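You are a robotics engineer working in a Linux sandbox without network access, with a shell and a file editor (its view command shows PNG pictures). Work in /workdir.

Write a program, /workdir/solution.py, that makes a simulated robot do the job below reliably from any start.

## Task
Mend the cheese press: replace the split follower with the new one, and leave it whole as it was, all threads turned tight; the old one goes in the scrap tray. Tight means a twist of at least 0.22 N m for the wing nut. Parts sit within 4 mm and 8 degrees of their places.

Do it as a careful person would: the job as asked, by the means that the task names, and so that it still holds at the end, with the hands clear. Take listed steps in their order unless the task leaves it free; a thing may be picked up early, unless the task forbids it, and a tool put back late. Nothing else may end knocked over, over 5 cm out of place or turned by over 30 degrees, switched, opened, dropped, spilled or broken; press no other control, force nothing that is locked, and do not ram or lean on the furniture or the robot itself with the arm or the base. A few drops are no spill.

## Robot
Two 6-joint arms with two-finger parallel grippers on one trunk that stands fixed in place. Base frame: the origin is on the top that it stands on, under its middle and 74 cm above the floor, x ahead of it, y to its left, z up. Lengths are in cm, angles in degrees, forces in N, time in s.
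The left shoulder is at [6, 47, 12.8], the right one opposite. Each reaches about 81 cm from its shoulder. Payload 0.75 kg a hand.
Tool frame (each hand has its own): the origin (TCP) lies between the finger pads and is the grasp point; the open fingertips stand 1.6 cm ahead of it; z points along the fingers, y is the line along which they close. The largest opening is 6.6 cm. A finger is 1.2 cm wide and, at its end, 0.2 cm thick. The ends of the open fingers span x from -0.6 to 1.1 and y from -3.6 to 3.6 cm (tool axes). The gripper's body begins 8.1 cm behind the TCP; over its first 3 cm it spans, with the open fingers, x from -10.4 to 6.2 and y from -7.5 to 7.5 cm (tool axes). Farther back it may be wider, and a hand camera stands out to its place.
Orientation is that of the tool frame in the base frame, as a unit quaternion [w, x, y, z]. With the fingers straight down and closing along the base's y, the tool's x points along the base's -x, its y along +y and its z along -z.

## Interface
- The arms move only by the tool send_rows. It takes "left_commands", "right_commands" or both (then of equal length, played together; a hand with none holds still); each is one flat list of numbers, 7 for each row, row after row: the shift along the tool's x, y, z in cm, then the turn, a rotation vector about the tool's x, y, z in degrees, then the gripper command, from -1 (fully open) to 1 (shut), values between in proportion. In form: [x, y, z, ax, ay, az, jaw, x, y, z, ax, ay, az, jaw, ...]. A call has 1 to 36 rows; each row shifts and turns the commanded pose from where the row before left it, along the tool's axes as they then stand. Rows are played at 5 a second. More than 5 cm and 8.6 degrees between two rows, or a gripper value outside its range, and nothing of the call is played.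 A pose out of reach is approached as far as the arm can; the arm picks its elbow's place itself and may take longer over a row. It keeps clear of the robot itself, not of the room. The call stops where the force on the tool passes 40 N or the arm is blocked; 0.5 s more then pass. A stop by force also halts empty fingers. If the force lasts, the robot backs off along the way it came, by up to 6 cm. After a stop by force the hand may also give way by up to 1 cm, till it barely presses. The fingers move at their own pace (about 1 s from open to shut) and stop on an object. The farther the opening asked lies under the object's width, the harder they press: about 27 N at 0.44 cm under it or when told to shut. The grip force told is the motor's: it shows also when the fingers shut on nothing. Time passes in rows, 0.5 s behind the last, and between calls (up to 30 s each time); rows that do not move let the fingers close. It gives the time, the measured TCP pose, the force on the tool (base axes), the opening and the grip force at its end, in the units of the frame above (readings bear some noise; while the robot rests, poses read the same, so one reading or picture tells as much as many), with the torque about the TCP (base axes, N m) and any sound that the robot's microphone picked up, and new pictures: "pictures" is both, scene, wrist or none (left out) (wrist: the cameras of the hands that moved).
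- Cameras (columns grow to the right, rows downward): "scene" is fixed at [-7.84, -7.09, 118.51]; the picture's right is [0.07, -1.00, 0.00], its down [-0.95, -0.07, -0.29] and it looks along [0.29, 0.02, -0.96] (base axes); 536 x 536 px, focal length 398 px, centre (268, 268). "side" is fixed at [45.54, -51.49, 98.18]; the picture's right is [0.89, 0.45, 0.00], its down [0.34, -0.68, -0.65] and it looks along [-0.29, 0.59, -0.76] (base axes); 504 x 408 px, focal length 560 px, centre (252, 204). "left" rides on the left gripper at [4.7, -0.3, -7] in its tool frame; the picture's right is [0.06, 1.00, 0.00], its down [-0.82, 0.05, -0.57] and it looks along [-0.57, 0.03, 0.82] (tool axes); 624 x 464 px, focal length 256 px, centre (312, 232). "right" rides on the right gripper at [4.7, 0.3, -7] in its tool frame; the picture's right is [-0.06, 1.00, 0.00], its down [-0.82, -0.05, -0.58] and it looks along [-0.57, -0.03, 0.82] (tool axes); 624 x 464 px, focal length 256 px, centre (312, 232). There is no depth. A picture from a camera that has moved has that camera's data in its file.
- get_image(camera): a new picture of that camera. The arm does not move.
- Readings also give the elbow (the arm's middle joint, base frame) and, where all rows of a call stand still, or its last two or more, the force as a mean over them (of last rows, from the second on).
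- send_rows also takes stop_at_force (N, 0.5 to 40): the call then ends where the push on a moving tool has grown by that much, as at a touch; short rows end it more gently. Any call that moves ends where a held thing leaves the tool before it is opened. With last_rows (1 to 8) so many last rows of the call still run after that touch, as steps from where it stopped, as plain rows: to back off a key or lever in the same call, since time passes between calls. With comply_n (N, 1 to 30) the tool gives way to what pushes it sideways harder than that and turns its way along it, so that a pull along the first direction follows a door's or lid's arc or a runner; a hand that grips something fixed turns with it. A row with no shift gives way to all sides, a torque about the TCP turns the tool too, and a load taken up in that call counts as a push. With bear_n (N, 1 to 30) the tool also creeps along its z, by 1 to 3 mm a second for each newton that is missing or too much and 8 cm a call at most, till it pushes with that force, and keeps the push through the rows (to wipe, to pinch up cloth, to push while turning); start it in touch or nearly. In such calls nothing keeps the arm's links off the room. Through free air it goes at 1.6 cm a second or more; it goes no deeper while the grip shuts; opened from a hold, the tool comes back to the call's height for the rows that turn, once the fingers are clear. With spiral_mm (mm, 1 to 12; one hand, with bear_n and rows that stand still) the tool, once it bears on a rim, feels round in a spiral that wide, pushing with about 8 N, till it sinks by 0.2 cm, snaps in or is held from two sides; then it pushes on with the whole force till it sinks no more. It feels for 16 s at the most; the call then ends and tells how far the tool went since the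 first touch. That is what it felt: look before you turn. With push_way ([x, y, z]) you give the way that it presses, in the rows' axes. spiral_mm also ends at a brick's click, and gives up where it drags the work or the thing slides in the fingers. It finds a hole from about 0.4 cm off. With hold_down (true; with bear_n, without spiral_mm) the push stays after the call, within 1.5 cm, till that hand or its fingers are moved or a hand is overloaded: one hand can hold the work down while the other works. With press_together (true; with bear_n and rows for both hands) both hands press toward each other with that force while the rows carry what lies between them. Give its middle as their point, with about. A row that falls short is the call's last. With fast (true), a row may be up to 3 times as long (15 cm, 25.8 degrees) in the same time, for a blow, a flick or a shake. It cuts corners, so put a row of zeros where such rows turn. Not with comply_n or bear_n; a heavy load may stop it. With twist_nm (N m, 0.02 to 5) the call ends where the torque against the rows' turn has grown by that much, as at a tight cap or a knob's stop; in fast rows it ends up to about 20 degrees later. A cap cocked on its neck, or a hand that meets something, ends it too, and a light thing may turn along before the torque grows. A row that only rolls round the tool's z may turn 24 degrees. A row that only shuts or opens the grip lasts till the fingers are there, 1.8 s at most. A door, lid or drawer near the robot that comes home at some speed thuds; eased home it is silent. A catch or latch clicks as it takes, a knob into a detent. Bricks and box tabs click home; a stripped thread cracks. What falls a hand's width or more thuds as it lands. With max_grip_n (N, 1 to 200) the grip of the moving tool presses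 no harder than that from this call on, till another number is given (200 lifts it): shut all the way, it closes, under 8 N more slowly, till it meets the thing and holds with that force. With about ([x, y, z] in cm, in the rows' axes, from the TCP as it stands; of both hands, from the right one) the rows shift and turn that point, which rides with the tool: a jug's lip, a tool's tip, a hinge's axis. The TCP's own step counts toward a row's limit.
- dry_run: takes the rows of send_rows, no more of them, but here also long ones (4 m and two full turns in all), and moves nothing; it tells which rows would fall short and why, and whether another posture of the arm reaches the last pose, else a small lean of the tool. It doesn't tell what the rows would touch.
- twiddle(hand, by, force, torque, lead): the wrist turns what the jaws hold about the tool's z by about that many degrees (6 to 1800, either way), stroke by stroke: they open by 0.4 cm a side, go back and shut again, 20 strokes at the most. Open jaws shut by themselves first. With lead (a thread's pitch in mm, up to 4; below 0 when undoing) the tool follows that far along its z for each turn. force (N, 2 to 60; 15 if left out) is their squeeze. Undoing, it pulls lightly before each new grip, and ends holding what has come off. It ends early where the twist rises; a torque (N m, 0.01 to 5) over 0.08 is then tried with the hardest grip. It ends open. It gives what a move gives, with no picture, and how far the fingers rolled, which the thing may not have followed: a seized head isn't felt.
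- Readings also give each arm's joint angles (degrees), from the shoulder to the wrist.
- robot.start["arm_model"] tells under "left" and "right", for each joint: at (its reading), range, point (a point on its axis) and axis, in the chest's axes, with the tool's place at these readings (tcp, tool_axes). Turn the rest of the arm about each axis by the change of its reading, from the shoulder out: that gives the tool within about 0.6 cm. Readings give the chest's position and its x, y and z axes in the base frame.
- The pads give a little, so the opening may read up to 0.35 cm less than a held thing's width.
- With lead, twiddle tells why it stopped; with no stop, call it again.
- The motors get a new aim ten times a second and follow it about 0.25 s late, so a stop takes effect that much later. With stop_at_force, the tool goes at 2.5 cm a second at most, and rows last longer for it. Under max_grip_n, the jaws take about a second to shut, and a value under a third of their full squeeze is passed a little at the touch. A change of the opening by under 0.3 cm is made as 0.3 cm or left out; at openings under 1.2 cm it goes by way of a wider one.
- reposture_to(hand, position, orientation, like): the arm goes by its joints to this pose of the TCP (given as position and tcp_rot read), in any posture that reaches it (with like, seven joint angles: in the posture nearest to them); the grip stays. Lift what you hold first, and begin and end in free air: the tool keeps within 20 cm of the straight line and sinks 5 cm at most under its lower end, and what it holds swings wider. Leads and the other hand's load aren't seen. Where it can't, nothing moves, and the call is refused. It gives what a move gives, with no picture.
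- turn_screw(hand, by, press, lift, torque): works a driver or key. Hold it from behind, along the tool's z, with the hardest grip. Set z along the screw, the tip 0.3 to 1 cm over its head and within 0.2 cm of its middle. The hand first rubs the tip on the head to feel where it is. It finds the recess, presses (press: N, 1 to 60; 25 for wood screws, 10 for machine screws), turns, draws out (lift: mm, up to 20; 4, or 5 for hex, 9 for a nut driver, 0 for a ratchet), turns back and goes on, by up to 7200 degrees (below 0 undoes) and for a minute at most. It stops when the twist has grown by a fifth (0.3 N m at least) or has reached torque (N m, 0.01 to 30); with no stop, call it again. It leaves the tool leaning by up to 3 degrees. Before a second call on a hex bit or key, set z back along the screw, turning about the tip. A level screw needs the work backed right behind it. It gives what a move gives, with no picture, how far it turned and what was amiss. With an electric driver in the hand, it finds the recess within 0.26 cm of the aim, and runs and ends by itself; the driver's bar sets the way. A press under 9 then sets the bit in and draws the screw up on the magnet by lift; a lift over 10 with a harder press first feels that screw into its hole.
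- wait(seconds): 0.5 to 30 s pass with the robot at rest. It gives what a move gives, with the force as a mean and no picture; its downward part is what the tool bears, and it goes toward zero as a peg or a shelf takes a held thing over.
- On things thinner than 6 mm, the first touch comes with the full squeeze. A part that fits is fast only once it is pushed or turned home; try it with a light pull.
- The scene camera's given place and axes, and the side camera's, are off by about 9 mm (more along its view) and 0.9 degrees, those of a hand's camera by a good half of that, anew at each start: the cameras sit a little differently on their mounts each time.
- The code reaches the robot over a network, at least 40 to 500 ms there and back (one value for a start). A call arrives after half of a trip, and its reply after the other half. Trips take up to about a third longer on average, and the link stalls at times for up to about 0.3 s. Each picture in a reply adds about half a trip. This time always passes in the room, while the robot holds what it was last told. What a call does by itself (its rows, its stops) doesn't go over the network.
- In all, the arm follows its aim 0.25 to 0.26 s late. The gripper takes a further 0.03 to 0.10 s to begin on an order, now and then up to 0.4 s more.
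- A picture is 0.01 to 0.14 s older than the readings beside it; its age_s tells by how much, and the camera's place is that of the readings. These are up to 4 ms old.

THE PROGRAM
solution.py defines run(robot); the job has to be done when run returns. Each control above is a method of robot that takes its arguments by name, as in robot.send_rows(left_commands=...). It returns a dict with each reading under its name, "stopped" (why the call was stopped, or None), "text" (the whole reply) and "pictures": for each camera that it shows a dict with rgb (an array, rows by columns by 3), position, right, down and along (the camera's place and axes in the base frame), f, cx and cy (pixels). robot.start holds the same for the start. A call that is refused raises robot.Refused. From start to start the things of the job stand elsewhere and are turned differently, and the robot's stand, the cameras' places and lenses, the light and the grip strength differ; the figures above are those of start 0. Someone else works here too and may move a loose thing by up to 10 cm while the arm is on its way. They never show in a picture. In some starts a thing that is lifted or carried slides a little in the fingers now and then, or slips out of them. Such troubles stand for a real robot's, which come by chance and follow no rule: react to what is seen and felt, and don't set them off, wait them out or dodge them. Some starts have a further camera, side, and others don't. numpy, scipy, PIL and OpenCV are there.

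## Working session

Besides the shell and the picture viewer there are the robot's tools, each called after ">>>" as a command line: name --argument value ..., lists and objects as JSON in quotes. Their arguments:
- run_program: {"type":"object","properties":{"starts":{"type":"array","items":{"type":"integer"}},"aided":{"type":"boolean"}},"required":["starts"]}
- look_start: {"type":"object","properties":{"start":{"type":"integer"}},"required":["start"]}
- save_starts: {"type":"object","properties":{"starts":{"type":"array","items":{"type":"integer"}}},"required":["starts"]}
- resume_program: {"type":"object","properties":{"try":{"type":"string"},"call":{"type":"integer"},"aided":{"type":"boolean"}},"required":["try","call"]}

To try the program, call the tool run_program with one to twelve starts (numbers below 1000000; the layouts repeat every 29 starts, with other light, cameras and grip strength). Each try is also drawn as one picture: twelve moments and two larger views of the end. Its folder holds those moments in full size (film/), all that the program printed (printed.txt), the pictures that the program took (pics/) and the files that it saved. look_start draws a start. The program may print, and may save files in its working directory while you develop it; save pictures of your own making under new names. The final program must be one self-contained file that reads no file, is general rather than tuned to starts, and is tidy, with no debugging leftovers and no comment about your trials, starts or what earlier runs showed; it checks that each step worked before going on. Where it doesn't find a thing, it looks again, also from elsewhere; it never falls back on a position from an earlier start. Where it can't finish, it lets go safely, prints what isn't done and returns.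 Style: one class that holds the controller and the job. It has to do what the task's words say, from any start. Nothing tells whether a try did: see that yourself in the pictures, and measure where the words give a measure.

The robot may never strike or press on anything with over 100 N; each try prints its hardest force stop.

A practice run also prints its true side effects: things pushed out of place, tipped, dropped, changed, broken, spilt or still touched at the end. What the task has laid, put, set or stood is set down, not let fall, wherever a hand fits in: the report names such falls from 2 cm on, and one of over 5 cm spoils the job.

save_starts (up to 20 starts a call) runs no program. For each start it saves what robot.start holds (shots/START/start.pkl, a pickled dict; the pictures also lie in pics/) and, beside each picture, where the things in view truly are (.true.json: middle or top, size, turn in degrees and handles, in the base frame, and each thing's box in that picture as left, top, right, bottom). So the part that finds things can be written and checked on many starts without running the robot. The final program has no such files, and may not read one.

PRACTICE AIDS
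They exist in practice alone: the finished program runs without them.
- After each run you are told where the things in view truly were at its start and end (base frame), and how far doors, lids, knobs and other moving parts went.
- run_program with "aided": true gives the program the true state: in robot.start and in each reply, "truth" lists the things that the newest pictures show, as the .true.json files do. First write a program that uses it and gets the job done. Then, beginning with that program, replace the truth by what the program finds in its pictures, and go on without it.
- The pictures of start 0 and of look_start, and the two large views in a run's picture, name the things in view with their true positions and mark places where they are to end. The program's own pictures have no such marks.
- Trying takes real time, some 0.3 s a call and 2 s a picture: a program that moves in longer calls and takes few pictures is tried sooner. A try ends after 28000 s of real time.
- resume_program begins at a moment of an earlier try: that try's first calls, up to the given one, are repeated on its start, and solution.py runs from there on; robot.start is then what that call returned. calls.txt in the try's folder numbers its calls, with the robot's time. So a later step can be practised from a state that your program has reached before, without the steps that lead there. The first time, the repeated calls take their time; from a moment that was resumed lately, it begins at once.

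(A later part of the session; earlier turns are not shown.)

```bash
cd /workdir; cat src/a_head.py src/b_model.py
```

```text
"""Mend the cheese press: swap its split follower for the new one.

The wing nuts, the bar and the pusher block are set down on the table, the
split follower goes into the scrap tray, and the press is built up again round
the new one.

Arms, cameras and parts form one model with a common Kalman filter. Each picture
corrects it: the model's outlines are fitted to the edges seen. That yields the
parts' places, how they sit in the fingers, and the errors of the arms' joints
and the cameras' mounts. Lengths are in cm; poses are 4 x 4 matrices.
"""
import itertools
import operator
from collections import defaultdict, namedtuple
from contextlib import suppress
from functools import lru_cache, partial
from types import SimpleNamespace

import cv2
import numpy as np
from scipy import ndimage
from scipy.spatial import ConvexHull
from scipy.spatial.distance import cdist
from scipy.spatial.transform import Rotation

DEG = np.pi / 180
inv = np.linalg.inv
norm = np.linalg.norm
first = operator.itemgetter(0)

# The robot.
HANDS = ("left", "right")
JOINTS = [0, 1, 3, 4, 5, 6]  # which of the seven readings are real joints
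STICTION = np.array([0.15, 0.6, 0.36, 0.14, 0.16, 0.17]) * DEG  # how far each joint trails its aim
JOINT_ERROR = np.array([0.8, 0.6, 0.8, 2.5, 2.5, 2.5]) * DEG
ROLL_LIMIT = 172.0
FULL_OPENING = 6.6
FINGERTIP = np.array([0.42, 0.0, 1.62])  # middle of the fingertips in the tool frame
LINK_LENGTH, LINK_RADIUS = 30.3, 3.0  # upper arm and forearm
HAND_LENGTH = 20.0  # wrist to TCP
WRIST_NEAR, WRIST_REACH = 16.0, 58.6  # shoulder to wrist, with the elbow folded and nearly straight
HAND_OUTLINE = np.array([(x, side * y, z) for side in (1, -1) for x, y, z in (
    (6.2, 1, -7), (3, 4, -6), (3, 7.5, -6), (-3, 7.5, -6), (-3, 4, -6), (-7, 2.2, -8), (-10.6, 2.2, -8))])
HAND_CORE = np.array([(0, y, -9) for y in (-4.5, -1.5, 1.5, 4.5)] + [(3.2, 0, -10), (-4, 0, -11), (-7.6, 0, -11)])
FINGER_OUTLINE = np.array([(0.4, side * y, z) for side in (1, -1) for y, z in ((3.3, 0.4), (4, 0.4), (6, -3))])
FINGERS_DOWN = np.diag([-1.0, 1.0, -1.0, 1.0])
REST = np.array([24.0, 0.0, 19.0])  # an idle hand's place, from its shoulder
MAST_FOOT, MAST_LEAN, MAST_RADIUS = (0, 0, 8.3), (0, -20 * DEG, 0), 2.2  # the trunk's camera mast
SHOULDER_RADIUS = 10.7  # a hand can't come nearer to the column under a shoulder
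CONTACT_FORCE = 14.0  # N; more than the joints' friction feigns

# The way of working.
ATTEMPTS = 9  # at each step of the job
BOARD_HEIGHTS, BOARD_DEPTH = (12, 27), 10  # allowed for the leaning leaflet, at its foot and this far behind that
FRINGE = 4  # how far what is mapped as clutter may reach over free table
ELBOW_ROOM = 8  # a part is best put down where a hand fits in this far all round
CIRCLE = range(0, 360, 15)  # the headings considered
LEANS = (0, 7, 14, 21, 31, -14, -31)  # of the hand, to reach farther or to keep off something
SWING, BANK = 31, 38  # how far the hand leans to right a toppled block, and the bar
OVERVIEW, CLOSE_UP = 28, 13  # the fingertips' height when looking over the table, and at a part
AREAS = list(itertools.product((-10, 14, 38), range(-44, 45, 22)))  # of the table, searched one by one

# The press. Its x runs along the bar; a part's origin is the middle of its foot.
NUTS = ("first nut", "second nut")
FOLLOWERS = ("split follower", "new follower")
SEATS = {
    "pan": (0, 0, 3.0), "mould": (0, 0, 3.4), "split follower": (0, 0, 9.0),
    "new follower": (0, 0, 9.0), "block": (0, 0, 10.2), "bar": (0, 0, 15.2),
    "first nut": (10, 0, 17.0), "second nut": (-10, 0, 17.0),
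}
TOLERANCE = 0.4  # how far a part may sit from its place
STUD_TOP = 18.5
TRAY_FLOOR = 0.4
THREAD_PITCH, THREAD_TURNS = 0.125, 6.0
TIGHT_TORQUE, JAM_TORQUE = 0.36, 0.9  # N m

# Colours (RGB) in a picture exposed for the table top.
COLOURS = {
    "table": (200, 140, 85), "pale": (285, 240, 170), "wood": (255, 180, 104),
    "white": (280, 258, 228), "steel": (215, 198, 170), "dark": (100, 80, 60),
    "hole": (95, 62, 38), "brass": (160, 112, 40), "red": (205, 62, 52),
    "black": (38, 34, 30), "grey": (172, 133, 96), "beech": (265, 190, 112),
}
SHADES = -np.array([(0, 0, 0), (0.24, 0.31, 0.38), (0.69, 0.75, 0.82)])  # log light on a top, a flank and a bore
CHANNELS = np.array([[0.4, 0.4, 0.4], [4, -4, 0], [0, 3, -3]], np.float32).T  # brightness and two hues
SEEN, FOUND, SURE = 0.3, 0.42, 0.6  # shares of an outline that a picture has to show

# A thing in a picture: the share of its outline that was found, its place, and the whole model for that.
Match = namedtuple("Match", "share point model")
Hold = namedtuple("Hold", "hand heading lean stances cost")


class Setback(Exception):
    """A step went wrong in a way that another go may put right."""


class Unfinished(Exception):
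    """The job can't be completed."""


# --------------------------------------------------------------------- poses

def rigid(shift=(0, 0, 0), turn=(0, 0, 0)):
    pose = np.eye(4)
    pose[:3, :3] = cv2.Rodrigues(np.array(turn, float))[0]
    pose[:3, 3] = shift
    return pose


def upright(point, yaw=0.0):
    return rigid(point, (0, 0, yaw * DEG))


def tipped(angle, height):
    return rigid((0, 0, height), (angle * DEG, 0, 0))


def carry(pose, points):
    return np.asarray(points, float) @ pose[:3, :3].T + pose[:3, 3]


def unit(vectors):
    return vectors / (norm(vectors, axis=-1, keepdims=True) + 1e-12)


def wrap(angle, period=360.0):
    return (angle + period / 2) % period - period / 2


def bearing(vector):
    return np.arctan2(vector[1], vector[0]) / DEG


def yaw_of(pose):
    return bearing(pose[:2, 0])


def tilt_of(pose):
    return np.arccos(np.clip(pose[2, 2], -1, 1)) / DEG


def turn_of(pose):
    return Rotation.from_matrix(pose[:3, :3]).as_rotvec()


def adjoint(pose):
    """Maps a small shift and turn in the pose's own axes to a twist in the base frame."""
    axes = pose[:3, :3]
    return np.block([[axes, np.cross(pose[:3, 3], axes.T).T], [np.zeros((3, 3)), axes]])


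def spread(shift, turn):
    """Standard deviations of a pose, from cm and degrees (one number or three each)."""
    return np.r_[np.broadcast_to(shift, 3), np.broadcast_to(turn, 3) * DEG]


def lattice(*axes):
    return np.stack(np.meshgrid(*axes, indexing="ij"), -1).reshape(-1, len(axes)).astype(float)


def steps(extent, step):
    """Evenly spaced values from -extent to extent."""
    return np.arange(-int(extent / step), int(extent / step) + 1) * step


def shortfall(value, wanted):
    return np.maximum(wanted - value, 0)


def raised(pose, height):
    return rigid((0, 0, height)) @ pose


def stance(point, heading, lean=0.0, bank=0.0):
    """The tool's pose with the fingertips at a point, its camera looking along `heading`."""
    return upright(point, heading) @ rigid(turn=(bank * DEG, -lean * DEG, 0)) @ FINGERS_DOWN @ rigid(-FINGERTIP)


def to_polar(shoulder, pose):
    """A tool's pose as radius, azimuth, height, roll and two angles of tilt."""
    offset = pose[:2, 3] - shoulder[:2]
    local = inv(upright(pose[:3, 3], bearing(offset))) @ pose @ FINGERS_DOWN
    tilt = unit(np.cross((0, 0, 1), local[:3, 2])) * tilt_of(local)
    return np.r_[norm(offset), bearing(offset), pose[2, 3], yaw_of(rigid(turn=-tilt * DEG) @ local), tilt[:2]]


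def from_polar(shoulder, polar):
    radius, azimuth, height, roll, *tilt = polar
    return (upright((*shoulder[:2], 0), azimuth) @ rigid((radius, 0, height), np.r_[tilt, 0] * DEG)
            @ upright((0, 0, 0), roll) @ FINGERS_DOWN)


MAP_CORNER, MAP_SHAPE = np.array([-40, -67, 0]), (105, 135, 50)  # the workspace, in cells of 1 cm
MAP_POINTS = MAP_CORNER + lattice(range(MAP_SHAPE[0]), range(MAP_SHAPE[1]), [0])


def look_up(chart, points):
    """A flat or solid map's values at these points."""
    cells = np.moveaxis(points - MAP_CORNER, -1, 0)[:chart.ndim]
    return ndimage.map_coordinates(chart, cells, order=1, mode="nearest")


# -------------------------------------------------------------------- solids

def prism(colour, corners, traced=True):
    """A convex solid. Only the outlines of traced solids are sought in pictures."""
    corners = np.array(corners, float)
    planes = np.unique(ConvexHull(corners).equations.round(6), axis=0)
    on = abs(corners @ planes[:, :3].T + planes[:, 3]) < 1e-4
    lines = [(corners[i], corners[j]) for i, j in itertools.combinations(range(len(corners)), 2)
             if (on[i] & on[j]).sum() > 1]
    return SimpleNamespace(colour=colour, traced=traced, planes=planes, lines=lines)


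def box(colour, x, y, z, traced=True):
    return prism(colour, lattice(x, y, z), traced)


def drum(colour, radius, z, bore=0.0, at=(0, 0), traced=True):
    """An upright cylinder or tube."""
    return SimpleNamespace(colour=colour, traced=traced, planes=None, radius=radius, bore=bore,
                           z=np.array(z, float), at=np.array(at, float))


def finger_solids(opening):
    end = [(0.94, 0, 1.62), (-0.1, 0, 1.62), (0.94, 0.05, 1.62), (-0.1, 0.05, 1.62)]
    waist = [(1.48, 0.18, -1), (-0.9, 0.18, -1), (1.48, 1.1, -1), (-0.9, 1.1, -1)]
    root = [(2.6, 0.3, -5), (-2.3, 0.3, -5), (3.1, 4.5, -5), (-2.3, 4.5, -5)]
    return [prism("black", [(x, side * (opening / 2 + y), z) for x, y, z in corners], traced)
            for side in (1, -1) for corners, traced in ((end + waist, True), (waist + root, False))]


WING = [(0.62, 0.5), (0.62, 1.25), (1.5, 2.35), (1.85, 2.5), (2.2, 2.15), (2.1, 1.5), (1.3, 0.65)]
NUT = [drum("brass", 0.9, (0, 1.2), 0.43)] + [
    prism("brass", [(side * x, y, z) for x, z in WING for y in (-0.2, 0.2)]) for side in (1, -1)]
SOLIDS = {
    "mast": [drum("black", MAST_RADIUS, (0, 60), traced=False), drum("black", 7, (53, 63), at=(6, 0), traced=False)],
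    "stand": [drum("black", 4.8, (0, 8), traced=False)]
    + [drum("black", radius, (0, height), at=(6, y), traced=False)
       for radius, height in ((10.5, 1), (7.5, 8), (5, 17)) for y in (47, -47)]
    + [box("black", (-14.5, 6), (y - 5.5, y + 5.5), (0, 7), traced=False) for y in (47, -47)],
    "tray": [box("red", (-7.7, 7.7), (-7.7, 7.7), (0, TRAY_FLOOR), traced=False)]
    + [box("red", *sides, (0, 2.5)) for wall in ((-7.95, -7.7), (7.7, 7.95))
       for sides in itertools.permutations((wall, (-7.4, 7.4)))],
    "base": [box("pale", (-12.5, 12.5), (-8, 8), (0, 2.9))]
    + [drum("hole", 0.35, (3, 3.9), at=at) for at in lattice((-5.07, 5.07), (-5.07, 5.07))]
    + [drum("steel", 0.4, (3, STUD_TOP - 0.08), at=(x, 0)) for x in (-10, 10)],
    "pan": [drum("steel", 6.6, (0, 1.6), 6.2), drum("dark", 6.2, (0, 0.4), traced=False)],
    "mould": [drum("white", 5.6, (0, 8), 5.2), drum("dark", 5.2, (0, 5.5), traced=False),
              drum("pale", 4.9, (0, 5.6), traced=False)],
    "split follower": [drum("grey", 5, (0, 1.2)), drum("grey", 1, (1.2, 3.1), traced=False)],
    "new follower": [drum("pale", 5, (0, 1.2)), drum("pale", 1, (1.2, 3.1), traced=False)],
    "block": [drum("wood", 2.42, (0.15, 4.97)), drum("hole", 1.2, (0.13, 0.16))],
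    "bar": [box("beech", (-12.2, 12.2), (-1.59, 1.59), (0, 1.8))]
    + [drum("hole", 0.6, (1.79, 1.81), at=(x, 0)) for x in (-10, 10)],
    "first nut": NUT,
    "second nut": NUT,
}

# How the parts are handled. tips: the fingertips' height over the foot; width: what they grip;
# opening: how wide they come; entry: the height at which the foot enters the press.
# After a fall, a part may lean across and along its length by its tilts, or lie in a toppled pose.
PARTS = {
    **dict.fromkeys(NUTS, SimpleNamespace(
        length=4.4, breadth=1.8, height=2.5, round=False, tips=0.3, width=1.8, opening=4.4,
        entry=STUD_TOP, tilts=None, toppled=[])),
    **dict.fromkeys(FOLLOWERS, SimpleNamespace(
        length=10, breadth=10, height=3.1, round=True, tips=1.6, width=2.0, opening=5.0,
        entry=11.4, tilts=(10, 10), toppled=[])),
    "bar": SimpleNamespace(
        length=24.4, breadth=3.2, height=1.8, round=False, tips=0.35, width=3.2, opening=5.6,
        entry=STUD_TOP, tilts=(0.02, 6), toppled=[tipped(90, 1.6)]),
    "block": SimpleNamespace(
        length=4.8, breadth=4.8, height=5.0, round=True, tips=3.0, width=4.8, opening=FULL_OPENING,
        entry=12.1, tilts=None, toppled=[tipped(90, 2.42)]),
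}
LENGTHS = {"base": 25, "tray": 16, **{name: part.length for name, part in PARTS.items()}}
SYMMETRIES = {"tray": 90, **dict.fromkeys(("base", "bar", *NUTS), 180)}  # the rest are round
TONES = np.log(np.array(list(COLOURS.values())) + 15.0)


def strike(solid, origin, ways, up):
    """Where rays first meet a solid: the distance, and the face as an index into SHADES."""
    if solid.planes is not None:
        facing = ways @ solid.planes[:, :3].T + 1e-12
        cuts = -(solid.planes[:, :3] @ origin + solid.planes[:, 3]) / facing
        entries = np.where(facing < 0, cuts, -np.inf)
        near, far = entries.max(1), np.where(facing > 0, cuts, np.inf).min(1)
        face = (solid.planes[entries.argmax(1), :3] @ up < 0.6).astype(int)
    else:
        offset = origin[:2] - solid.at
        flat = (ways[:, :2] ** 2).sum(1) + 1e-12
        middle = -ways[:, :2] @ offset / flat
        outer, inner = (np.sqrt(np.maximum(middle ** 2 - (offset @ offset - r * r) / flat, 0))
                        for r in (solid.radius, solid.bore))
        ends = (solid.z[:, None] - origin[2]) / (ways[:, 2] + 1e-12)
        near, far = np.maximum(ends.min(0), middle - outer), np.minimum(ends.max(0), middle + outer)
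        in_bore = abs(near - middle) < inner
        face = np.where(in_bore, 2, (near == ends.min(0)) == (abs(up[2]) < 0.6))
        near = np.where(in_bore, middle + inner, near)
    return np.where((near < far) & (near > 0), near, np.inf), face


def outline(solid, eye, spacing):
    """Points and tangents on a solid's edges and flanks, `spacing` radians apart as seen from `eye`."""
    points, tangents = [], []
    if solid.planes is not None:
        lines = solid.lines
    else:
        lines = []
        offset = eye[:2] - solid.at
        if norm(offset) > solid.radius:
            for side in (1, -1):
                angle = bearing(offset) * DEG + side * np.arccos(solid.radius / norm(offset))
                foot = solid.at + solid.radius * np.array([np.cos(angle), np.sin(angle)])
                lines.append([np.r_[foot, z] for z in solid.z])
        for radius, z in zip((solid.radius, solid.radius, solid.bore), solid.z[[0, 1, 1]]):
            if radius:
                count = np.clip(2 * np.pi * radius / spacing / norm(np.r_[offset, eye[2] - z]), 8, 90)
                angle = np.linspace(0, 2 * np.pi, int(count), endpoint=False)
                cos, sin = np.cos(angle), np.sin(angle)
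                points.append(np.c_[solid.at + radius * np.c_[cos, sin], np.full_like(cos, z)])
                tangents.append(np.c_[-sin, cos, np.zeros_like(cos)])
    for a, b in lines:
        count = int(np.clip(norm(unit(b - eye) - unit(a - eye)) / spacing, 1, 40))
        points.append(a + (np.arange(count)[:, None] + 0.5) / count * (b - a))
        tangents.append(np.tile(unit(b - a), (count, 1)))
    return np.vstack(points), np.vstack(tangents)


# ------------------------------------------------------------------ pictures

def camera_pose(picture):
    axes = np.array([picture["right"], picture["down"], picture["along"]]).T
    return rigid(picture["position"], Rotation.from_matrix(axes).as_rotvec())


def make_view(camera, picture):
    image = cv2.GaussianBlur(np.asarray(picture["rgb"], np.float32), (0, 0), 0.8) + 15
    return SimpleNamespace(eye=camera + " eye", image=image, tones=np.log(image), focal=picture["f"],
                           centre=np.array([picture["cx"], picture["cy"]]) - 0.5,
                           size=np.array(image.shape[1::-1]))


def sample(image, pixels):
    """The image's colours at an (n, m, 2) array of pixels."""
    return cv2.remap(image, pixels.astype(np.float32), None, cv2.INTER_LINEAR,
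                     borderMode=cv2.BORDER_REPLICATE)


def morph(mask, change, size):
    return cv2.morphologyEx(mask, change, np.ones((size, size), np.uint8))


def inside(view, pixels, margin=4):
    return ((pixels > margin) & (pixels < view.size - 1 - margin)).all(-1)


def subset(edges, keep):
    return SimpleNamespace(**{key: value[keep] for key, value in vars(edges).items()})


def nearest_edges(view, edges, reach):
    """Seeks across each outline point, within its `reach` in pixels, the step in colour that
    the model expects. Returns the distances in pixels and weights, 0 where there is none."""
    along = steps(reach.max() + 2.5, 0.5)
    line = np.sqrt(sample(view.image, edges.pixel[:, None] + along[:, None] * edges.normal[:, None]))
    change = 2 * (line[:, 4:] - line[:, :-4]) / line.mean(1, keepdims=True)
    rise = np.maximum(*((change * unit(edges.step + side * edges.light)[:, None]).sum(2) for side in (1, -1)))
    along, before, peak, after = along[3:-3], rise[:, :-2], rise[:, 1:-1], rise[:, 2:]
    expected, hue = 0.5 * norm(edges.step, axis=1)[:, None], 0.6 * (edges.step @ CHANNELS[:, 1:])[:, None]
    misfit = norm(2 * np.log(line[:, 6:] / line[:, :-6]) @ CHANNELS[:, 1:] - hue, axis=2)
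    found = (peak >= before) & (peak >= after) & (peak > 0.03 + 0.12 * expected) & (abs(along) < reach[:, None])
    doubt = (along / reach[:, None]) ** 2 + (misfit / (0.1 + 0.6 * norm(hue, axis=2))) ** 2
    best = np.arange(len(reach)), (found * np.minimum(peak, 1.5 * expected) * np.exp(-doubt)).argmax(1)
    curve = np.maximum(2 * peak[best] - before[best] - after[best], 1e-6)
    distance = along[best[1]] + 0.25 * (after[best] - before[best]) / curve
    return np.where(found[best], distance, 0), found[best] * np.minimum(peak[best] / 0.3, 1)


def likeness(view, edges, pixels, gap):
    """How well the picture shows the outline at each of many places (n, points, 2), up to 1."""
    ahead = sample(view.tones, pixels + gap * edges.normal)
    behind = sample(view.tones, pixels - gap * edges.normal)
    seen, expected = (ahead - behind) @ CHANNELS, edges.step @ CHANNELS
    agreement = 2 * (seen * expected).sum(2) / ((seen ** 2).sum(2) + (expected ** 2).sum(1))
    return (np.maximum(agreement, 0) ** 2 * inside(view, pixels)).mean(1)


class PressMender:
    """The controller and the job."""

    def __init__(self, robot):
        self.robot = robot
        start = robot.start
        chest = np.eye(4)
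        chest[:3, :3], chest[:3, 3] = np.array(start["chest axes"]).T, start["chest position"]
        self.arms = {hand: self.describe_arm(start["arm_model"][hand], chest) for hand in HANDS}
        names = [hand + tail for hand in HANDS for tail in (" arm", "", " eye")] + ["scene eye", *SOLIDS]
        self.nodes = {name: SimpleNamespace(parent=None, local=np.eye(4), solids=[],
                                            slot=slice(6 * i, 6 * i + 6))
                      for i, name in enumerate(names)}
        self.covariance = 1e-10 * np.eye(6 * len(names))
        self.table = np.zeros(MAP_SHAPE[:2], bool)
        self.clutter = np.zeros(MAP_SHAPE[:2])  # how high unknown things may stand
        self.spots = {}  # places on the table kept free for parts
        self.lost = set()  # things that have to be found again
        self.fallen = set()  # parts that fell and haven't been picked up since
        self.hand = HANDS[0]  # the one that moved last
        self.targets = []  # where to put the held part, in the order to be tried
        self.misses = []  # grasps that have failed on the part to be taken
        self.turns = dict.fromkeys(NUTS, 0.0)  # how far each nut is backed off
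        self.read(start)
        self.place("stand", None, np.eye(4), spread(0.01, 0.01))
        self.place("mast", "stand", rigid(MAST_FOOT, MAST_LEAN), spread(0.01, 0.01))
        self.place("scene eye", None, camera_pose(start["pictures"]["scene"]), spread((1, 1, 2), 0.8))
        for hand in HANDS:
            mount = inv(self.pose(hand + " arm")) @ camera_pose(start["pictures"][hand])
            self.loosen(hand + " arm", JOINT_ERROR)
            self.place(hand, hand + " arm", np.eye(4), spread(0.08, 0.2))
            self.place(hand + " eye", hand, mount, spread(0.6, 0.35))

    # ------------------------------------------------------------ kinematics

    @staticmethod
    def describe_arm(model, chest):
        tool = rigid(model["tcp"], Rotation.from_matrix(np.array(model["tool_axes"]).T).as_rotvec())
        points = carry(chest, np.array(model["point"])[JOINTS])
        rest = np.array(model["at"])[JOINTS] * DEG
        return SimpleNamespace(
            points=points, axes=unit(np.array(model["axis"])[JOINTS] @ chest[:3, :3].T), rest=rest,
            tool=chest @ tool, shoulder=points[1], angles=rest, errors=np.zeros(6), lag=np.zeros(6),
            jaw=-1.0, opening=FULL_OPENING, force=np.zeros(3))

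    def forward(self, hand, angles):
        """The tool's pose at these joint angles, and each joint's twist in the base frame."""
        arm = self.arms[hand]
        pose, axes, points = np.eye(4), [], []
        for axis, point, angle in zip(arm.axes, arm.points, angles - arm.rest):
            axes.append(pose[:3, :3] @ axis)
            points.append(carry(pose, point))
            joint = rigid(turn=axis * angle)
            joint[:3, 3] = point - joint[:3, :3] @ point
            pose = pose @ joint
        return pose @ arm.tool, np.c_[np.cross(points, axes), axes].T

    def inverse(self, hand, goal, angles):
        """The joint angles near `angles` that give the tool this pose."""
        for _ in range(12):
            pose, twists = self.forward(hand, angles)
            gap = inv(pose) @ goal
            change = np.linalg.lstsq(twists, adjoint(pose) @ np.r_[gap[:3, 3], turn_of(gap)], rcond=1e-5)[0]
            angles = angles + np.clip(change, -0.2, 0.2)
            if abs(change).max() < 1e-4:
                break
        return angles

    def read(self, reply):
        for hand, arm in self.arms.items():
            w, x, y, z = reply[hand + "_tcp_rot"]
            pose = rigid(reply[hand + "_position"], Rotation.from_quat([x, y, z, w]).as_rotvec())
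            angles = np.array(reply[hand + "_joint angles"])[JOINTS] * DEG
            angles = (angles + self.inverse(hand, pose, angles)) / 2
            # What the joint errors don't explain holds only near the posture where it was seen.
            kept = np.exp(-norm((angles - arm.angles) / np.array([25, 25, 25, 25, 25, 90]) / DEG))
            tool = self.nodes[hand]
            tool.local = rigid(kept * tool.local[:3, 3], kept * turn_of(tool.local))
            self.covariance[tool.slot] *= kept
            self.covariance[:, tool.slot] *= kept
            self.loosen(hand, np.sqrt(1 - kept ** 2) * spread(0.08, 0.2))
            self.loosen(hand + " arm", np.sqrt(1 - kept ** 2) * JOINT_ERROR / 25)
            arm.lag = arm.lag + arm.angles - angles
            arm.angles, arm.opening = angles, reply[hand + "_gripper_width"]
            arm.force = np.array(reply[hand + "_wrist_force"])
        return reply

    # ------------------------------------------------------------- the model

    def pose(self, name):
        """Where a hand, camera or part truly is, as far as known."""
        if name is None:
            return np.eye(4)
        if name.endswith(" arm"):
            arm = self.arms[name.split()[0]]
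            return self.forward(name.split()[0], arm.angles + arm.errors)[0]
        return self.pose(self.nodes[name].parent) @ self.nodes[name].local

    def position(self, name):
        return self.pose(name)[:3, 3]

    def sensitivity(self, name):
        """A node's twist in the base frame for a change in each of the filter's states."""
        if name is None:
            return np.zeros((6, len(self.covariance)))
        node = self.nodes[name]
        twists = self.sensitivity(node.parent)
        if name.endswith(" arm"):
            arm = self.arms[name.split()[0]]
            twists[:, node.slot] = self.forward(name.split()[0], arm.angles + arm.errors)[1]
        else:
            twists[:, node.slot] = adjoint(self.pose(name))
        return twists

    def family(self, name):
        """A node and all that rides on it."""
        return [name] + [member for child, node in self.nodes.items() if node.parent == name
                         for member in self.family(child)]

    def loosen(self, name, deviations):
        """Adds to a node's uncertainty; for things, along their length, across it and upward."""
        slot, pose = self.nodes[name].slot, self.pose(name) if name in SOLIDS else np.eye(4)
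        axes = np.kron(np.eye(2), (upright((0, 0, 0), -yaw_of(pose)) @ pose)[:3, :3])
        self.covariance[slot, slot] += axes.T @ np.diag(deviations ** 2) @ axes

    def place(self, name, parent, local, deviations):
        """Sets a node anew, forgetting what was known of it."""
        node = self.nodes[name]
        node.parent, node.local, node.solids = parent, local, SOLIDS.get(name, [])
        self.covariance[node.slot] = self.covariance[:, node.slot] = 0
        self.loosen(name, deviations)

    def hand_on(self, name, parent, deviations):
        """Lets a part ride on another parent from where it now is."""
        node, pose = self.nodes[name], self.pose(name)
        change = np.eye(len(self.covariance))
        change[node.slot] = inv(adjoint(pose)) @ (self.sensitivity(name) - self.sensitivity(parent))
        self.covariance = change @ self.covariance @ change.T
        node.parent, node.local = parent, inv(self.pose(parent)) @ pose
        self.loosen(name, deviations)

    def correct(self, change):
        for name, node in self.nodes.items():
            if name.endswith(" arm"):
                arm = self.arms[name.split()[0]]
                arm.errors = arm.errors + change[node.slot]
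            else:
                node.local = node.local @ rigid(change[node.slot][:3], change[node.slot][3:])

    def assume(self, name, local, deviations):
        """Tells the filter how a part must sit on its parent, and how strictly in each direction."""
        node = self.nodes[name]
        gap = inv(node.local) @ local
        gain = self.covariance[:, node.slot] @ inv(self.covariance[node.slot, node.slot] + np.diag(deviations ** 2))
        self.correct(gain @ np.r_[gap[:3, 3], turn_of(gap)])
        self.covariance = self.covariance - gain @ self.covariance[node.slot]

    def snapshot(self):
        return ([vars(item).copy() for item in (*self.nodes.values(), *self.arms.values())],
                self.covariance.copy())

    def restore(self, snapshot):
        for item, fields in zip((*self.nodes.values(), *self.arms.values()), snapshot[0]):
            vars(item).update(fields)
        self.covariance = snapshot[1].copy()
```

```bash
cd /workdir; cat src/c_see.py src/d_map.py
```

```text
    # ---------------------------------------------------------------- seeing

    def picture(self, camera):
        for hand in HANDS:
            self.nodes[hand].solids = finger_solids(self.arms[hand].opening) if hand == camera else []
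        return make_view(camera, self.robot.get_image(camera=camera)["pictures"][camera])

    def project(self, view, points):
        seen = carry(inv(self.pose(view.eye)), points)
        return seen[..., :2] / np.maximum(seen[..., 2:], 1e-3) * view.focal + view.centre

    def rays(self, view, pixels):
        return unit(np.c_[(pixels - view.centre) / view.focal, np.ones(len(pixels))]
                    @ self.pose(view.eye)[:3, :3].T)

    def render(self, view, pixels, names):
        """The distance and tone that the model shows at these pixels; the table lies behind all."""
        eye, ways = self.position(view.eye), self.rays(view, pixels)
        depth, tone = np.full(len(ways), np.inf), np.tile(TONES[0], (len(ways), 1))
        for name in names:
            back = inv(self.pose(name))
            for solid in self.nodes[name].solids:
                distance, face = strike(solid, carry(back, eye), ways @ back[:3, :3].T, back[:3, 2])
                nearer = distance < depth
                depth[nearer] = distance[nearer]
                shade = SHADES[face[nearer]] * (solid.colour not in ("black", "brass", "red"))
                tone[nearer] = TONES[list(COLOURS).index(solid.colour)] + shade
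        return depth, tone

    def edges(self, view, names, hiding=None, spacing=4):
        """The points of these things' outlines that a view should show."""
        eye = self.position(view.eye)
        points, tangents, owners = [np.zeros((0, 3))], [np.zeros((0, 3))], []
        for name in names:
            pose = self.pose(name)
            for solid in self.nodes[name].solids:
                if solid.traced:
                    point, tangent = outline(solid, carry(inv(pose), eye), spacing / view.focal)
                    points.append(carry(pose, point))
                    tangents.append(tangent @ pose[:3, :3].T)
                    owners += [name] * len(point)
        point, tangent = np.vstack(points), np.vstack(tangents)
        pixel = self.project(view, point)
        normal = unit(self.project(view, point + 0.01 * tangent) - pixel) @ [[0, 1], [-1, 0]]
        edges = SimpleNamespace(point=point, across=np.cross(tangent, point - eye), pixel=pixel, normal=normal,
                                owner=np.array(owners, str))
        edges = subset(edges, inside(view, pixel))
        probes = np.vstack([edges.pixel + side * edges.normal for side in (0, 1.5, -1.5)])
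        depth, tone = self.render(view, probes, hiding or list(self.nodes))
        count = len(edges.pixel)
        edges.step = tone[count:2 * count] - tone[2 * count:]
        shiny = np.isin(edges.owner, (*NUTS, "tray"))[:, None]  # these may look dark or bright
        edges.step -= 0.9 * shiny * edges.step.mean(1, keepdims=True)
        edges.light = np.where(shiny, 0.1, 0.3)  # what light and shade may add to a step
        shown = depth[:count] > norm(edges.point - eye, axis=1) - 0.01
        return subset(edges, shown & (norm(edges.step, axis=1) > 0.15))

    def slopes(self, view, edges):
        """How far each outline point moves across itself, in pixels, for a change in each state."""
        eye = self.pose(view.eye)
        seen = carry(inv(eye), edges.point)
        across = edges.normal * view.focal / seen[:, 2:]
        gradient = np.c_[across, -(across * seen[:, :2]).sum(1) / seen[:, 2]] @ eye[:3, :3].T
        per_twist = np.c_[gradient, np.cross(edges.point, gradient)]
        slopes = -per_twist @ self.sensitivity(view.eye)
        for name in set(edges.owner):
            own = edges.owner == name
            slopes[own] += per_twist[own] @ self.sensitivity(name)
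        return slopes

    def fit(self, view, names=None):
        """Corrects the model by a picture. Returns the share of each thing's outline that was found."""
        names, shares = names or list(self.nodes), defaultdict(float)
        prior, total = inv(self.covariance), np.zeros(len(self.covariance))
        small = [name for name in self.lost if LENGTHS[name] < 6]  # a search has put these within a few pixels
        for limit in (14, 8, 5, 3, 3):
            edges = self.edges(view, names)
            if not len(edges.point):
                return shares
            slopes, limits = self.slopes(view, edges), np.where(np.isin(edges.owner, small), min(limit, 4), limit)
            reach = np.clip(3 * np.sqrt(((slopes @ self.covariance) * slopes).sum(1)), 3, limits)
            distance, strength = nearest_edges(view, edges, reach)
            miss = distance
            for scale in np.geomspace(1, 0.22, 6):
                weighted = slopes.T * (strength / 4 / (1 + (miss / (scale * reach)) ** 2) ** 2)
                information = weighted @ slopes + prior
                change = np.linalg.solve(information, weighted @ distance - prior @ total)
                miss = distance - slopes @ change
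            self.correct(change)
            total += change
        covariance = inv(information)
        self.covariance = (covariance + covariance.T) / 2
        found = (strength > 0) & (abs(miss) < 1.5)
        for name in map(str, set(edges.owner)):
            own = np.isin(edges.owner, self.family(name))
            shares[name] = self.share(view, name, subset(edges, own), found[own])
        return shares

    def share(self, view, name, edges, found):
        """How much of a thing's outline was found: of the edges across its length or of those
        along it, whichever is less. Things count for little if their colours are wrong, but the
        fingers, and what lies toppled between them, may be seen against anything."""
        if name in self.fallen:  # an edge that other things account for says little
            others = [other for other in self.nodes if other != name]
            offsets = self.edges(view, others, others).pixel[:, None] - edges.pixel
            shared = (abs((offsets * edges.normal).sum(2)) < 1.5) & (norm(offsets, axis=2) < 5)
            found = found * np.where(shared.any(0), 0.4, 1)
        contrast = np.minimum(norm(edges.step, axis=1, keepdims=True), 0.8)
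        weights = contrast * unit(edges.across @ self.pose(name)[:3, :2]) ** 2
        overall = (found @ weights).sum() / (weights.sum() + 2)
        exempt = name in HANDS or self.nodes[name].parent in HANDS and self.toppled(name)
        return min(*(found @ weights + 1.5 * overall) / (weights.sum(0) + 1.5),
                   1 if exempt else 2.2 * likeness(view, edges, edges.pixel[None], 2.5)[0])

    def lock_on(self, view, names, moves):
        """Tries many rigid moves of an outline, and lets the filter account for the best one."""
        edges = self.edges(view, names, spacing=10)
        if len(edges.point) < 10:
            return
        pixels = self.project(view, np.array([carry(move, edges.point) for move in moves]))
        distance = ((pixels[likeness(view, edges, pixels, 3).argmax()] - edges.pixel) * edges.normal).sum(1)
        slopes = self.slopes(view, edges)
        self.correct(np.linalg.solve(slopes.T @ slopes + 100 * inv(self.covariance), slopes.T @ distance))

    def supported(self, name):
        """Whether a part can lie where the model has it: borne up round its middle, and not inside anything."""
        pose, heights, rim = self.pose(name), self.heights(name, FRINGE), self.footprint(name)
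        points = carry(pose, np.vstack([rim, rim + (0, 0, PARTS[name].height)]))
        floor, props = (look_up(change(heights, 3), points) for change in (ndimage.grey_erosion, ndimage.grey_dilation))
        levers = (points - points.mean(0))[points[:, 2] < props + 0.7] @ unit(lattice(*[steps(1, 1)] * 2, [0])).T
        return (points[:, 2] > floor - 0.7).all() and (levers > -1).any(0).all()

    def match(self, view, name):
        """Fits the model, and tells how well a thing shows: not at all, if its place is unsure or can't be."""
        share, slot = self.fit(view)[name], self.nodes[name].slot
        likely = self.covariance[slot, slot].trace() < 25 and (name not in self.fallen or self.supported(name))
        return Match(share * likely, self.position(name), self.snapshot())

    def search(self, view, name, poses, shifts, deviations, hiding=None):
        """Tries a thing in each of these poses with each of these shifts, and fits the model from
        the likeliest ones. Returns the best match."""
        node, before, scores, matches = self.nodes[name], self.snapshot(), [], []
        back, step = inv(self.pose(node.parent)), norm(np.diff(shifts, axis=0), axis=1).min()
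        gap = max(0.7 * step * view.focal / norm(poses[0][:3, 3] - self.position(view.eye)), 2.5)
        for pose in poses:
            self.place(name, node.parent, back @ pose, deviations)
            edges = self.edges(view, self.family(name), hiding, spacing=6)
            edges = subset(edges, slice(None, None, len(edges.point) // 90 + 1))
            pixels = self.project(view, edges.point + shifts[:, None])
            scores.append(likeness(view, edges, pixels, gap) if len(edges.point) > 5 else np.zeros(len(shifts)))
        scores = np.array(scores) * (1 - 0.15 * norm(shifts, axis=1) / norm(shifts, axis=1).max())
        for _ in range(6):
            i, j = np.unravel_index(scores.argmax(), scores.shape)
            scores[:, norm(shifts - shifts[j], axis=1) < 4 * step] = 0
            self.place(name, node.parent, back @ rigid(shifts[j]) @ poses[i], deviations)
            matches.append(self.match(view, name))
            self.restore(before)
        return max(matches, key=first)

    def refit(self, view, name):
        """Fits the model with more play for one thing."""
        self.loosen(name, spread((0.3, 0.3, 0.01), (0.05, 0.05, 50 / LENGTHS[name])))
        return self.match(view, name)

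    def search_nearby(self, view, name):
        """Searches for a thing that may have shifted a little where it stands, or slid in the fingers."""
        pose, parent = self.pose(name), self.nodes[name].parent
        pivot, turns = rigid(pose[:3, 3]), steps(10, 1) * (40 / LENGTHS[name]) if name in SYMMETRIES else [0]
        if parent in HANDS:
            shifts, deviations = lattice([0], [0], steps(1.5, 0.15)), spread((0.15, 0.15, 0.4), (1, 1, 6))
            if name == "bar":
                pivot = self.pose(parent) @ rigid(FINGERTIP - (0, 0, 0.6), (90 * DEG, 0, 0))
        else:
            shifts, deviations = lattice(steps(2, 0.2), steps(2, 0.2), [0]), spread((1, 1, 0.03), (0.1, 0.1, 8))
        poses = [pivot @ upright((0, 0, 0), turn) @ inv(pivot) @ pose for turn in turns]
        return self.search(view, name, poses, shifts, deviations)

    def find(self, view, name, point, extent):
        """Seeks a thing up to `extent` from a point. One that fell may lie on others or across their rims,
        lean, or have toppled."""
        before, fallen, yaw = self.snapshot(), name in self.fallen, yaw_of(self.pose(name))
        heights, span, level = self.heights(name, FRINGE), steps(extent, min(LENGTHS[name] / 12.5, 0.8)), (0.02, 0.02)
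        floors, rims = ndimage.grey_opening(heights, 3), ndimage.grey_closing(heights, int(LENGTHS[name]) + 2)
        guesses = [(np.eye(4), level, floors)]
        if fallen:
            guesses += [(pose, level, floors) for pose in PARTS[name].toppled]
        if fallen and PARTS[name].tilts:
            guesses += [(np.eye(4), PARTS[name].tilts, floors),
                        (np.eye(4), level, np.where(rims > floors + 1, rims, STUD_TOP))]
        twins = [self.position(nut) for nut in NUTS if nut != name]
        matches, self.nodes[name].parent = [Match(0, point, before)], None
        for number, (pose, tilts, support) in enumerate(guesses):
            places = (*point[:2], 0) + lattice(span, span, [0])
            places[:, 2] = look_up(support, places.round())
            places = places[inside(view, self.project(view, places)) & (places[:, 2] < (STUD_TOP if fallen else 1))
                            & ((norm(places[:, None] - twins, axis=2) > 3).all(1) | (name not in NUTS))]
            if len(places) < 10:
                continue
            middle, period = np.median(places, 0), SYMMETRIES.get(name, 0) if pose[2, 2] > 0.9 else 180
            poses = [upright(middle, yaw + turn) @ pose for turn in steps(period / 2, 7.5 if LENGTHS[name] > 6 else 15)]
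            match = self.search(view, name, poses, places - middle, spread((10, 10, max(tilts) / 8), (*tilts, 10)),
                                self.family(name))
            doubt = 0.15 if name == "bar" and number else 0  # any long edge may pass for a toppled bar
            matches.append(match._replace(share=match.share - doubt))
        self.restore(before)
        return max(matches, key=first)

    def reorient(self, hand, name):
        """Looks for the bore in the near end of a fallen block. Returns whether its model had to be turned."""
        if name != "block" or name not in self.fallen:
            return False
        view, pose, half = self.picture(hand), self.pose(name), PARTS[name].height / 2
        eye = carry(inv(pose), self.position(view.eye)) - (0, 0, half)
        rings = [scale * self.footprint(name) + (0, 0, 2 * half * (eye[2] > 0)) for scale in (0.2, 0.8)]
        middle, rim = np.median(sample(view.tones, self.project(view, carry(pose, rings)))[..., 0], 1)
        if abs(eye[2]) - half < norm(eye) / 4 or (rim - middle > 0.17) == (eye[2] < 0):
            return False
        self.place(name, None, pose @ tipped(179.5, 2 * half), spread((0.5, 0.5, 0.02), (0.02, 0.02, 3)))
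        return True

    def recognise(self, view, names):
        """Brings the model up to date by a picture. Returns those of the things that it doesn't show."""
        for name in ("base", "tray", *PARTS):
            if self.nodes[name].parent is None:
                self.loosen(name, spread((0.1, 0.1, 0.001), (0.001, 0.001, 0.4)))
            elif self.nodes[name].parent in HANDS:
                self.loosen(name, spread((0.03, 0.03, 0.15), (0.5, 0.5, 20 / LENGTHS[name])))
        if self.held(self.hand):  # a load may nudge what lies loose in the press
            for name in ("mould", "new follower"):
                self.loosen(name, spread((0.06, 0.06, 0.001), 0.001))
        before = self.snapshot()
        shares, model = self.fit(view), self.snapshot()
        weakest = min(names, key=lambda name: shares[name])
        held = self.nodes[weakest].parent in HANDS
        for enough, remedy in ((SURE, self.refit), (SURE if held else FOUND, self.search_nearby)):
            if shares[weakest] < enough:
                self.restore(before)
                share, _, other = remedy(view, weakest)
                if share > max(shares[weakest] + 0.1, FOUND):
                    shares[weakest], model = share, other
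        missing = [name for name in names if shares[name] < SEEN]
< truncated lines 242-247 >
...f.recognise(self.picture(hand), names)
        self.lost = self.lost.difference(names).union(missing)
        if missing:
            raise Setback(f"the {missing[0]} isn't seen where it should be")

    # -------------------------------------------------------------- planning

    def chart(self, looks):
        """Maps the table top, and what else stands on it, by the wood's colour. A look is a view with its model."""
        shape, distance, now = MAP_SHAPE[:2], ndimage.distance_transform_edt, self.snapshot()
        table, foreign, framed = np.zeros((3, *shape), bool)
        sure = (norm(MAP_POINTS - self.position("base"), axis=1) < 20).reshape(shape)
        for view, model in looks:
            self.restore(model)
            eye, pixels = self.position(view.eye), self.project(view, MAP_POINTS)
            frame = inside(view, pixels) & (norm(MAP_POINTS - eye, axis=1) < 1.35 * eye[2])
            framed |= (frame & np.isinf(self.render(view, pixels, ["mast"])[0])).reshape(shape)
            shown = frame & np.isinf(self.render(view, pixels, self.nodes)[0])
            shown = ndimage.binary_erosion(shown.reshape(shape), iterations=2, border_value=1)
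            warmth = sample(view.tones, pixels.reshape(*shape, 2)) @ [1, 0, -1]
            if (shown & sure).sum() > 30:
                warmth /= np.percentile(warmth[shown & sure], 65)
                table |= ndimage.binary_opening(shown & (warmth > 0.8) & (warmth < 1.5), np.ones((4, 4)))
                patches = ndimage.label(table)[0]
                table &= np.bincount(patches.ravel())[patches] > 100
                foreign |= shown & (warmth < 0.55)
                sure = table
        self.restore(now)
        hull = cv2.convexHull(cv2.findNonZero(table.astype(np.uint8)))
        top = cv2.fillConvexPoly(np.zeros(shape, np.uint8), hull, 1)
        clutter = morph(morph(top & foreign & ~table, cv2.MORPH_CLOSE, 3), cv2.MORPH_OPEN, 5)
        clutter |= ndimage.binary_dilation(clutter, iterations=20, mask=foreign & ~table)
        clutter |= ~framed & (distance(clutter == 0) < distance(~table))  # it may go on out of sight
        clutter = morph(clutter, cv2.MORPH_CLOSE, 17)
        ahead = MAP_POINTS[:, 0].reshape(shape)
        wall = (top == 0) & (ahead < -12)  # there may be one behind the table, and one beyond the leaflet
        wall |= (ahead > ahead[top > 0].max()) & (ahead[clutter > 0].sum() > 0)
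        depth = norm(MAP_POINTS, axis=1).reshape(shape)
        heights = np.interp(depth - depth[clutter > 0].min(initial=depth.max()), (0, BOARD_DEPTH), BOARD_HEIGHTS)
        self.table, self.clutter = top > clutter, np.where(wall, MAP_SHAPE[2], heights * clutter)

    def heights(self, without, fringe=0):
        """How high things stand over each cell of the table, leaving out one of them and the clutter's fringe."""
        left_out = ("mast", *self.family(without)) if without else ("mast",)
        heights, sky = ndimage.grey_erosion(self.clutter, 2 * fringe + 1).ravel(), np.array([0, 0, 1e4])
        for name in SOLIDS:
            back = inv(self.pose(name))
            near = np.flatnonzero((norm(carry(back, MAP_POINTS)[:, :2], axis=1) < 16) | (name == "stand"))
            for solid in self.nodes[name].solids if name not in left_out else []:
                for corner in lattice((-0.25, 0.25), (-0.25, 0.25), [0]):
                    ways = unit(MAP_POINTS[near] + corner - sky)
                    distance = strike(solid, carry(back, sky), ways @ back[:3, :3].T, back[:3, 2])[0]
                    heights[near] = np.maximum(heights[near], sky[2] + distance * ways[:, 2])
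        return heights.reshape(MAP_SHAPE[:2])

    def room(self, without):
        """How near obstacles come to each cell of the workspace, or to the way down to it. The robot
        itself keeps the hands off its shoulders, so a smaller gap will do there."""
        heights, cells = self.heights(without), MAP_CORNER + np.moveaxis(np.indices(MAP_SHAPE), 0, -1)
        heights[:, [0, -1]] = np.inf  # there may be walls beyond the shoulders
        gaps = [ndimage.distance_transform_edt(cells[..., 2] > heights[..., None] + 0.5),
                norm(carry(inv(self.pose("mast")), cells)[..., :2], axis=-1) - MAST_RADIUS]
        for offsets in (cells - arm.shoulder for arm in self.arms.values()):
            gaps.append(2.5 * np.maximum(norm(offsets[..., :2], axis=-1) - SHOULDER_RADIUS, offsets[..., 2]))
        return np.minimum.accumulate(np.min(gaps, 0).clip(0)[..., ::-1], 2)[..., ::-1].copy()

    @staticmethod
    def footprint(name):
        """Points on the rim of a part's foot, and its middle."""
        part = PARTS[name]
        points = lattice(np.linspace(-0.5, 0.5, 9), (-0.5, 0, 0.5), [0])
        return (unit(points) / 2 if part.round else points) * (part.length, part.breadth, 0)

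    def clearance(self, hand, poses, room, load=()):
        """How near the hand, its arm and these further points come to anything, at each pose."""
        shoulder = self.arms[hand].shoulder
        (wrist,), core, skin = (np.einsum("nij,pj->pni", poses[:, :3, :3], points) + poses[:, :3, 3]
                                for points in ([(0, 0, -HAND_LENGTH)], HAND_CORE, [*HAND_OUTLINE, *load]))
        half = (wrist - shoulder) / 2
        upward = unit([0, 0, 1] - unit(half) * unit(half)[:, 2:])
        bend = upward * np.sqrt(np.maximum(LINK_LENGTH ** 2 - (half ** 2).sum(1, keepdims=True), 0))
        links = [shoulder + (1 + t) * half + (1 - abs(t)) * bend for t in np.linspace(-0.5, 1, 10)]
        return np.minimum(look_up(room, skin).min(0), look_up(room, np.r_[core, links]).min(0) - LINK_RADIUS)

    def strain(self, hand, pose, room, rise, shifts=((0, 0, 0),)):
        """How awkward it is to work with the tool in this pose and `rise` above it, for each shift."""
        poses = np.tile(pose, (len(shifts), 1, 1))
        poses[:, :3, 3] += shifts
        wrists = carry(pose, (0, 0, -HAND_LENGTH)) + shifts - self.arms[hand].shoulder
        gap, reach = self.clearance(hand, poses, room), norm(wrists + (0, 0, rise), axis=1)
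        azimuth, lean = bearing(wrists.T), tilt_of(pose @ FINGERS_DOWN)
        roll = abs(wrap(yaw_of(pose @ FINGERS_DOWN) - azimuth)) + lean
        slack = np.min([(WRIST_REACH - reach) / 3, norm(wrists, axis=1) - WRIST_NEAR, (167 - roll) / 10,
                        (160 - abs(azimuth)) / 15, gap - 0.3], 0)
        finger_gap = look_up(room, carry(pose, FINGER_OUTLINE)[:, None] + shifts).min(0)
        cost = (shortfall(13, abs(reach - 36)) ** 2 / 25 + (roll / 100) ** 4 + (azimuth / 140) ** 4
                + lean / 3 + (lean / 20) ** 6 + 8 * shortfall(slack, 1) ** 2
                + shortfall(gap, 5) ** 3 / 2 + 100 * shortfall(finger_gap, 1))
        return np.where(slack > 0, cost, np.inf)

    def toppled(self, name):
        return tilt_of(self.pose(name)) > 50

    def holds(self, name, toppled):
        """The ways to hold a part: the hand, its heading to the part, its lean as it grips, and the
        stances that it needs room for where it lets go, the first being the one in which it does."""
        headings, skews = CIRCLE if PARTS[name].round else (0, 180), range(-45, 46, 15) if name in NUTS else [0]
        if not toppled:
            ways = [(heading + skew, lean, [(heading + skew, lean)], 15 * bool(skew))
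                    for heading, skew, lean in itertools.product(headings, skews, LEANS)]
        elif name == "bar":  # let go aslant, it tips over
            ways = [(heading, 0, [(heading, 0, bank)], 0) for heading in (90, 270) for bank in (BANK, -BANK)]
        else:  # so does the block, which is first moved to where there is room for that, if need be
            inverted = tilt_of(self.pose(name)) > 135
            leans = {heading: SWING if heading >= 180 else -SWING for heading in (CIRCLE if inverted else (0, 180))}
            swings = {heading: [(heading, -lean), (heading, lean)] for heading, lean in leans.items()}
            ways = [(heading, lean, swings[heading], 0) for heading, lean in leans.items()]
            ways += [(heading, lean, [(heading, lean), (later, leans[later]), *swings[later]], 40)
                     for heading, lean, later in itertools.product(range(0, 360, 90), LEANS, (0, 180))]
        return [Hold(hand, *way) for hand in HANDS for way in ways]

    def grasp(self, name, hold):
        """The tool's pose for gripping a part where it now is."""
        part, pose = PARTS[name], self.pose(name)
        if not self.toppled(name):
            return pose @ stance((0, 0, part.tips), hold.heading, hold.lean)
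        middle, beyond = carry(pose, (0, 0, part.height / 2)), 0.6 if part.round else -0.2
        return stance(middle, bearing(pose[:3, 2]) + hold.heading, hold.lean) @ rigid((0, 0, beyond))

    def tipping(self, name, hold):
        """How a part will stand on its spot as the hand lets go."""
        part = PARTS[name]
        pose = stance((0, 0, 0), *hold.stances[0]) @ inv(self.grasp(name, hold)) @ self.pose(name)
        middle = 0, 0, (part.breadth * norm(pose[:2, 2]) + part.height * abs(pose[2, 2])) / 2
        pose[:3, 3] = middle - part.height / 2 * pose[:3, 2]
        return pose

    def missed_at(self, point):
        return [miss for miss in self.misses if norm((miss[:3, 3] - point)[:2]) < 3.5]

    def route(self, name, goal):
        """Chooses how to hold a part and where to put it, for its goal: the "press", the "tray" or
        the "table". Where no hold serves well all the way, that is a spot on the table to go on from."""
        part, room, toppled = PARTS[name], self.room(name), self.toppled(name)
        home, seat = ("tray", (0, 0, TRAY_FLOOR)) if goal == "tray" else ("base", self.seat(name))
        spots, crowding = self.free_spots(name)
        points = {home: carry(self.pose(home), [seat]), None: spots}
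        yaws = {home: [yaw_of(self.pose(home))] if name == "bar" else CIRCLE, None: CIRCLE}
        rises = defaultdict(lambda: 6, base=part.entry + 1.5 - SEATS[name][2])

        @lru_cache(None)
        def strain(parent, hand, heading, *tilt):
            return self.strain(hand, stance((0, 0, part.tips), heading, *tilt), room, rises[parent], points[parent])

        def strains(parent, hold):
            return np.sum([[strain(parent, hold.hand, (yaw + heading) % 360, *tilt) for yaw in yaws[parent]]
                           for heading, *tilt in hold.stances], 0)

        holds, near = self.holds(name, False), cdist(spots, spots) < ELBOW_ROOM
        onward = np.min([strains(None, hold) + strains(home, hold).min() for hold in holds], 0)
        narrow = np.isfinite(crowding) & (np.min([strains(None, hold) for hold in holds], 0) > 60)
        crowding += 100 * narrow @ (near / near.sum(0))
        extras = {None: 10 + crowding + onward, home: np.inf if toppled or goal == "table" else 0}
        plan, least = None, np.inf
        for hold in self.holds(name, toppled):
            grasp = self.grasp(name, hold)
            take = hold.cost + self.strain(hold.hand, grasp, room, rises[self.nodes[name].parent])
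            take += 20 * sum(norm(turn_of(inv(miss) @ grasp)) < 25 * DEG for miss in self.missed_at(grasp[:3, 3]))
            for parent, extra in extras.items():
                costs = take + strains(parent, hold) + extra
                if costs.min(initial=np.inf) < least:
                    least, (i, j) = costs.min(), np.unravel_index(costs.argmin(), costs.shape)
                    local = inv(self.pose(parent)) @ upright(points[parent][j], yaws[parent][i])
                    final = parent == home or goal == "table" and not toppled
                    plan = SimpleNamespace(hold=hold, parent=parent, local=local, final=final)
        if plan and plan.parent is None:
            self.spots[name] = plan.local
        return plan

    def free_spots(self, name):
        """Points on the table, and how crowded or near its edge the part would lie there at each heading."""
        free = self.table & (self.heights(name) < 0.3)
        for other, pose in self.spots.items():
            if other != name:
                extent = np.array([PARTS[other].length, PARTS[other].breadth]) / 2
                free &= (abs(carry(inv(pose), MAP_POINTS)[:, :2]) > extent).any(1).reshape(free.shape)
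        margins = ndimage.distance_transform_edt(free)
        points = MAP_POINTS[(margins.ravel() > 3) & (MAP_POINTS.sum(1) % 2 == 0)]
        rims = [carry(upright((0, 0, 0), yaw), self.footprint(name)) for yaw in CIRCLE]
        margin = np.array([look_up(margins, points[:, None] + rim).min(1) for rim in rims])
        brink = look_up(ndimage.distance_transform_edt(self.table | (self.clutter > 0)), points)
        cost = (0.7 * shortfall(margin, 5.5) ** 2 + shortfall(brink, 6 + 2 * PARTS[name].height) ** 2 / 12
                + norm(points - self.position("base"), axis=1) / 15)
        return points, np.where(margin > 1.5, cost, np.inf)

    def window(self, nut):
        """The hand for a nut, and the middle heading of the half turn that is least in the way of things."""
        room, options, blocked = self.room(nut), [], 300
        for hand, roll in itertools.product(HANDS, steps(75, 7.5)):
            heading = bearing(carry(self.pose("base"), SEATS[nut]) - self.arms[hand].shoulder) + roll
            costs = [self.strain(hand, self.over_nut(nut, heading + turn), room, 3)[0] for turn in steps(90, 15)]
            options.append((np.minimum(costs, blocked).mean(), hand, heading))
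        cost, hand, heading = min(options)
        if cost > 0.75 * blocked:
            raise Unfinished(f"the {nut} is out of reach")
        return hand, heading

    def beside(self, hand, pose):
        """A pose a little to the freer side of this one, where the load doesn't hide its place."""
        poses = np.array([pose @ rigid((0, side, 0)) for side in (3, -3)])
        gaps = np.minimum(self.clearance(hand, poses, self.room(self.held(hand))), 3)
        return poses[(gaps - norm(poses[:, :3, 3] - self.arms[hand].shoulder, axis=1) / 10).argmax()]

    def vantages(self, point, lowest=OVERVIEW, hands=HANDS):
        """Up to four hands and poses from which to look down on a point from different sides."""
        room, options, chosen = self.room(None), [], {}
        for heading, distance, height in itertools.product(CIRCLE, (4, 11, 18, 25), range(lowest, OVERVIEW + 1, 5)):
            pose = upright((*point[:2], height), heading) @ stance((-distance, 0, 0), 0)
            cost = (distance + height) / 4 + shortfall(look_up(room, carry(pose, [FINGERTIP]))[0], 8) ** 2
            options += [(cost + self.strain(hand, pose, room, 0)[0], hand, heading, pose) for hand in hands]
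        for cost, hand, heading, pose in sorted(options, key=first):
            if np.isfinite(cost) and all(abs(wrap(heading - other)) > 40 for other in chosen):
                chosen[heading] = hand, pose
        return list(chosen.values())[:4]
```

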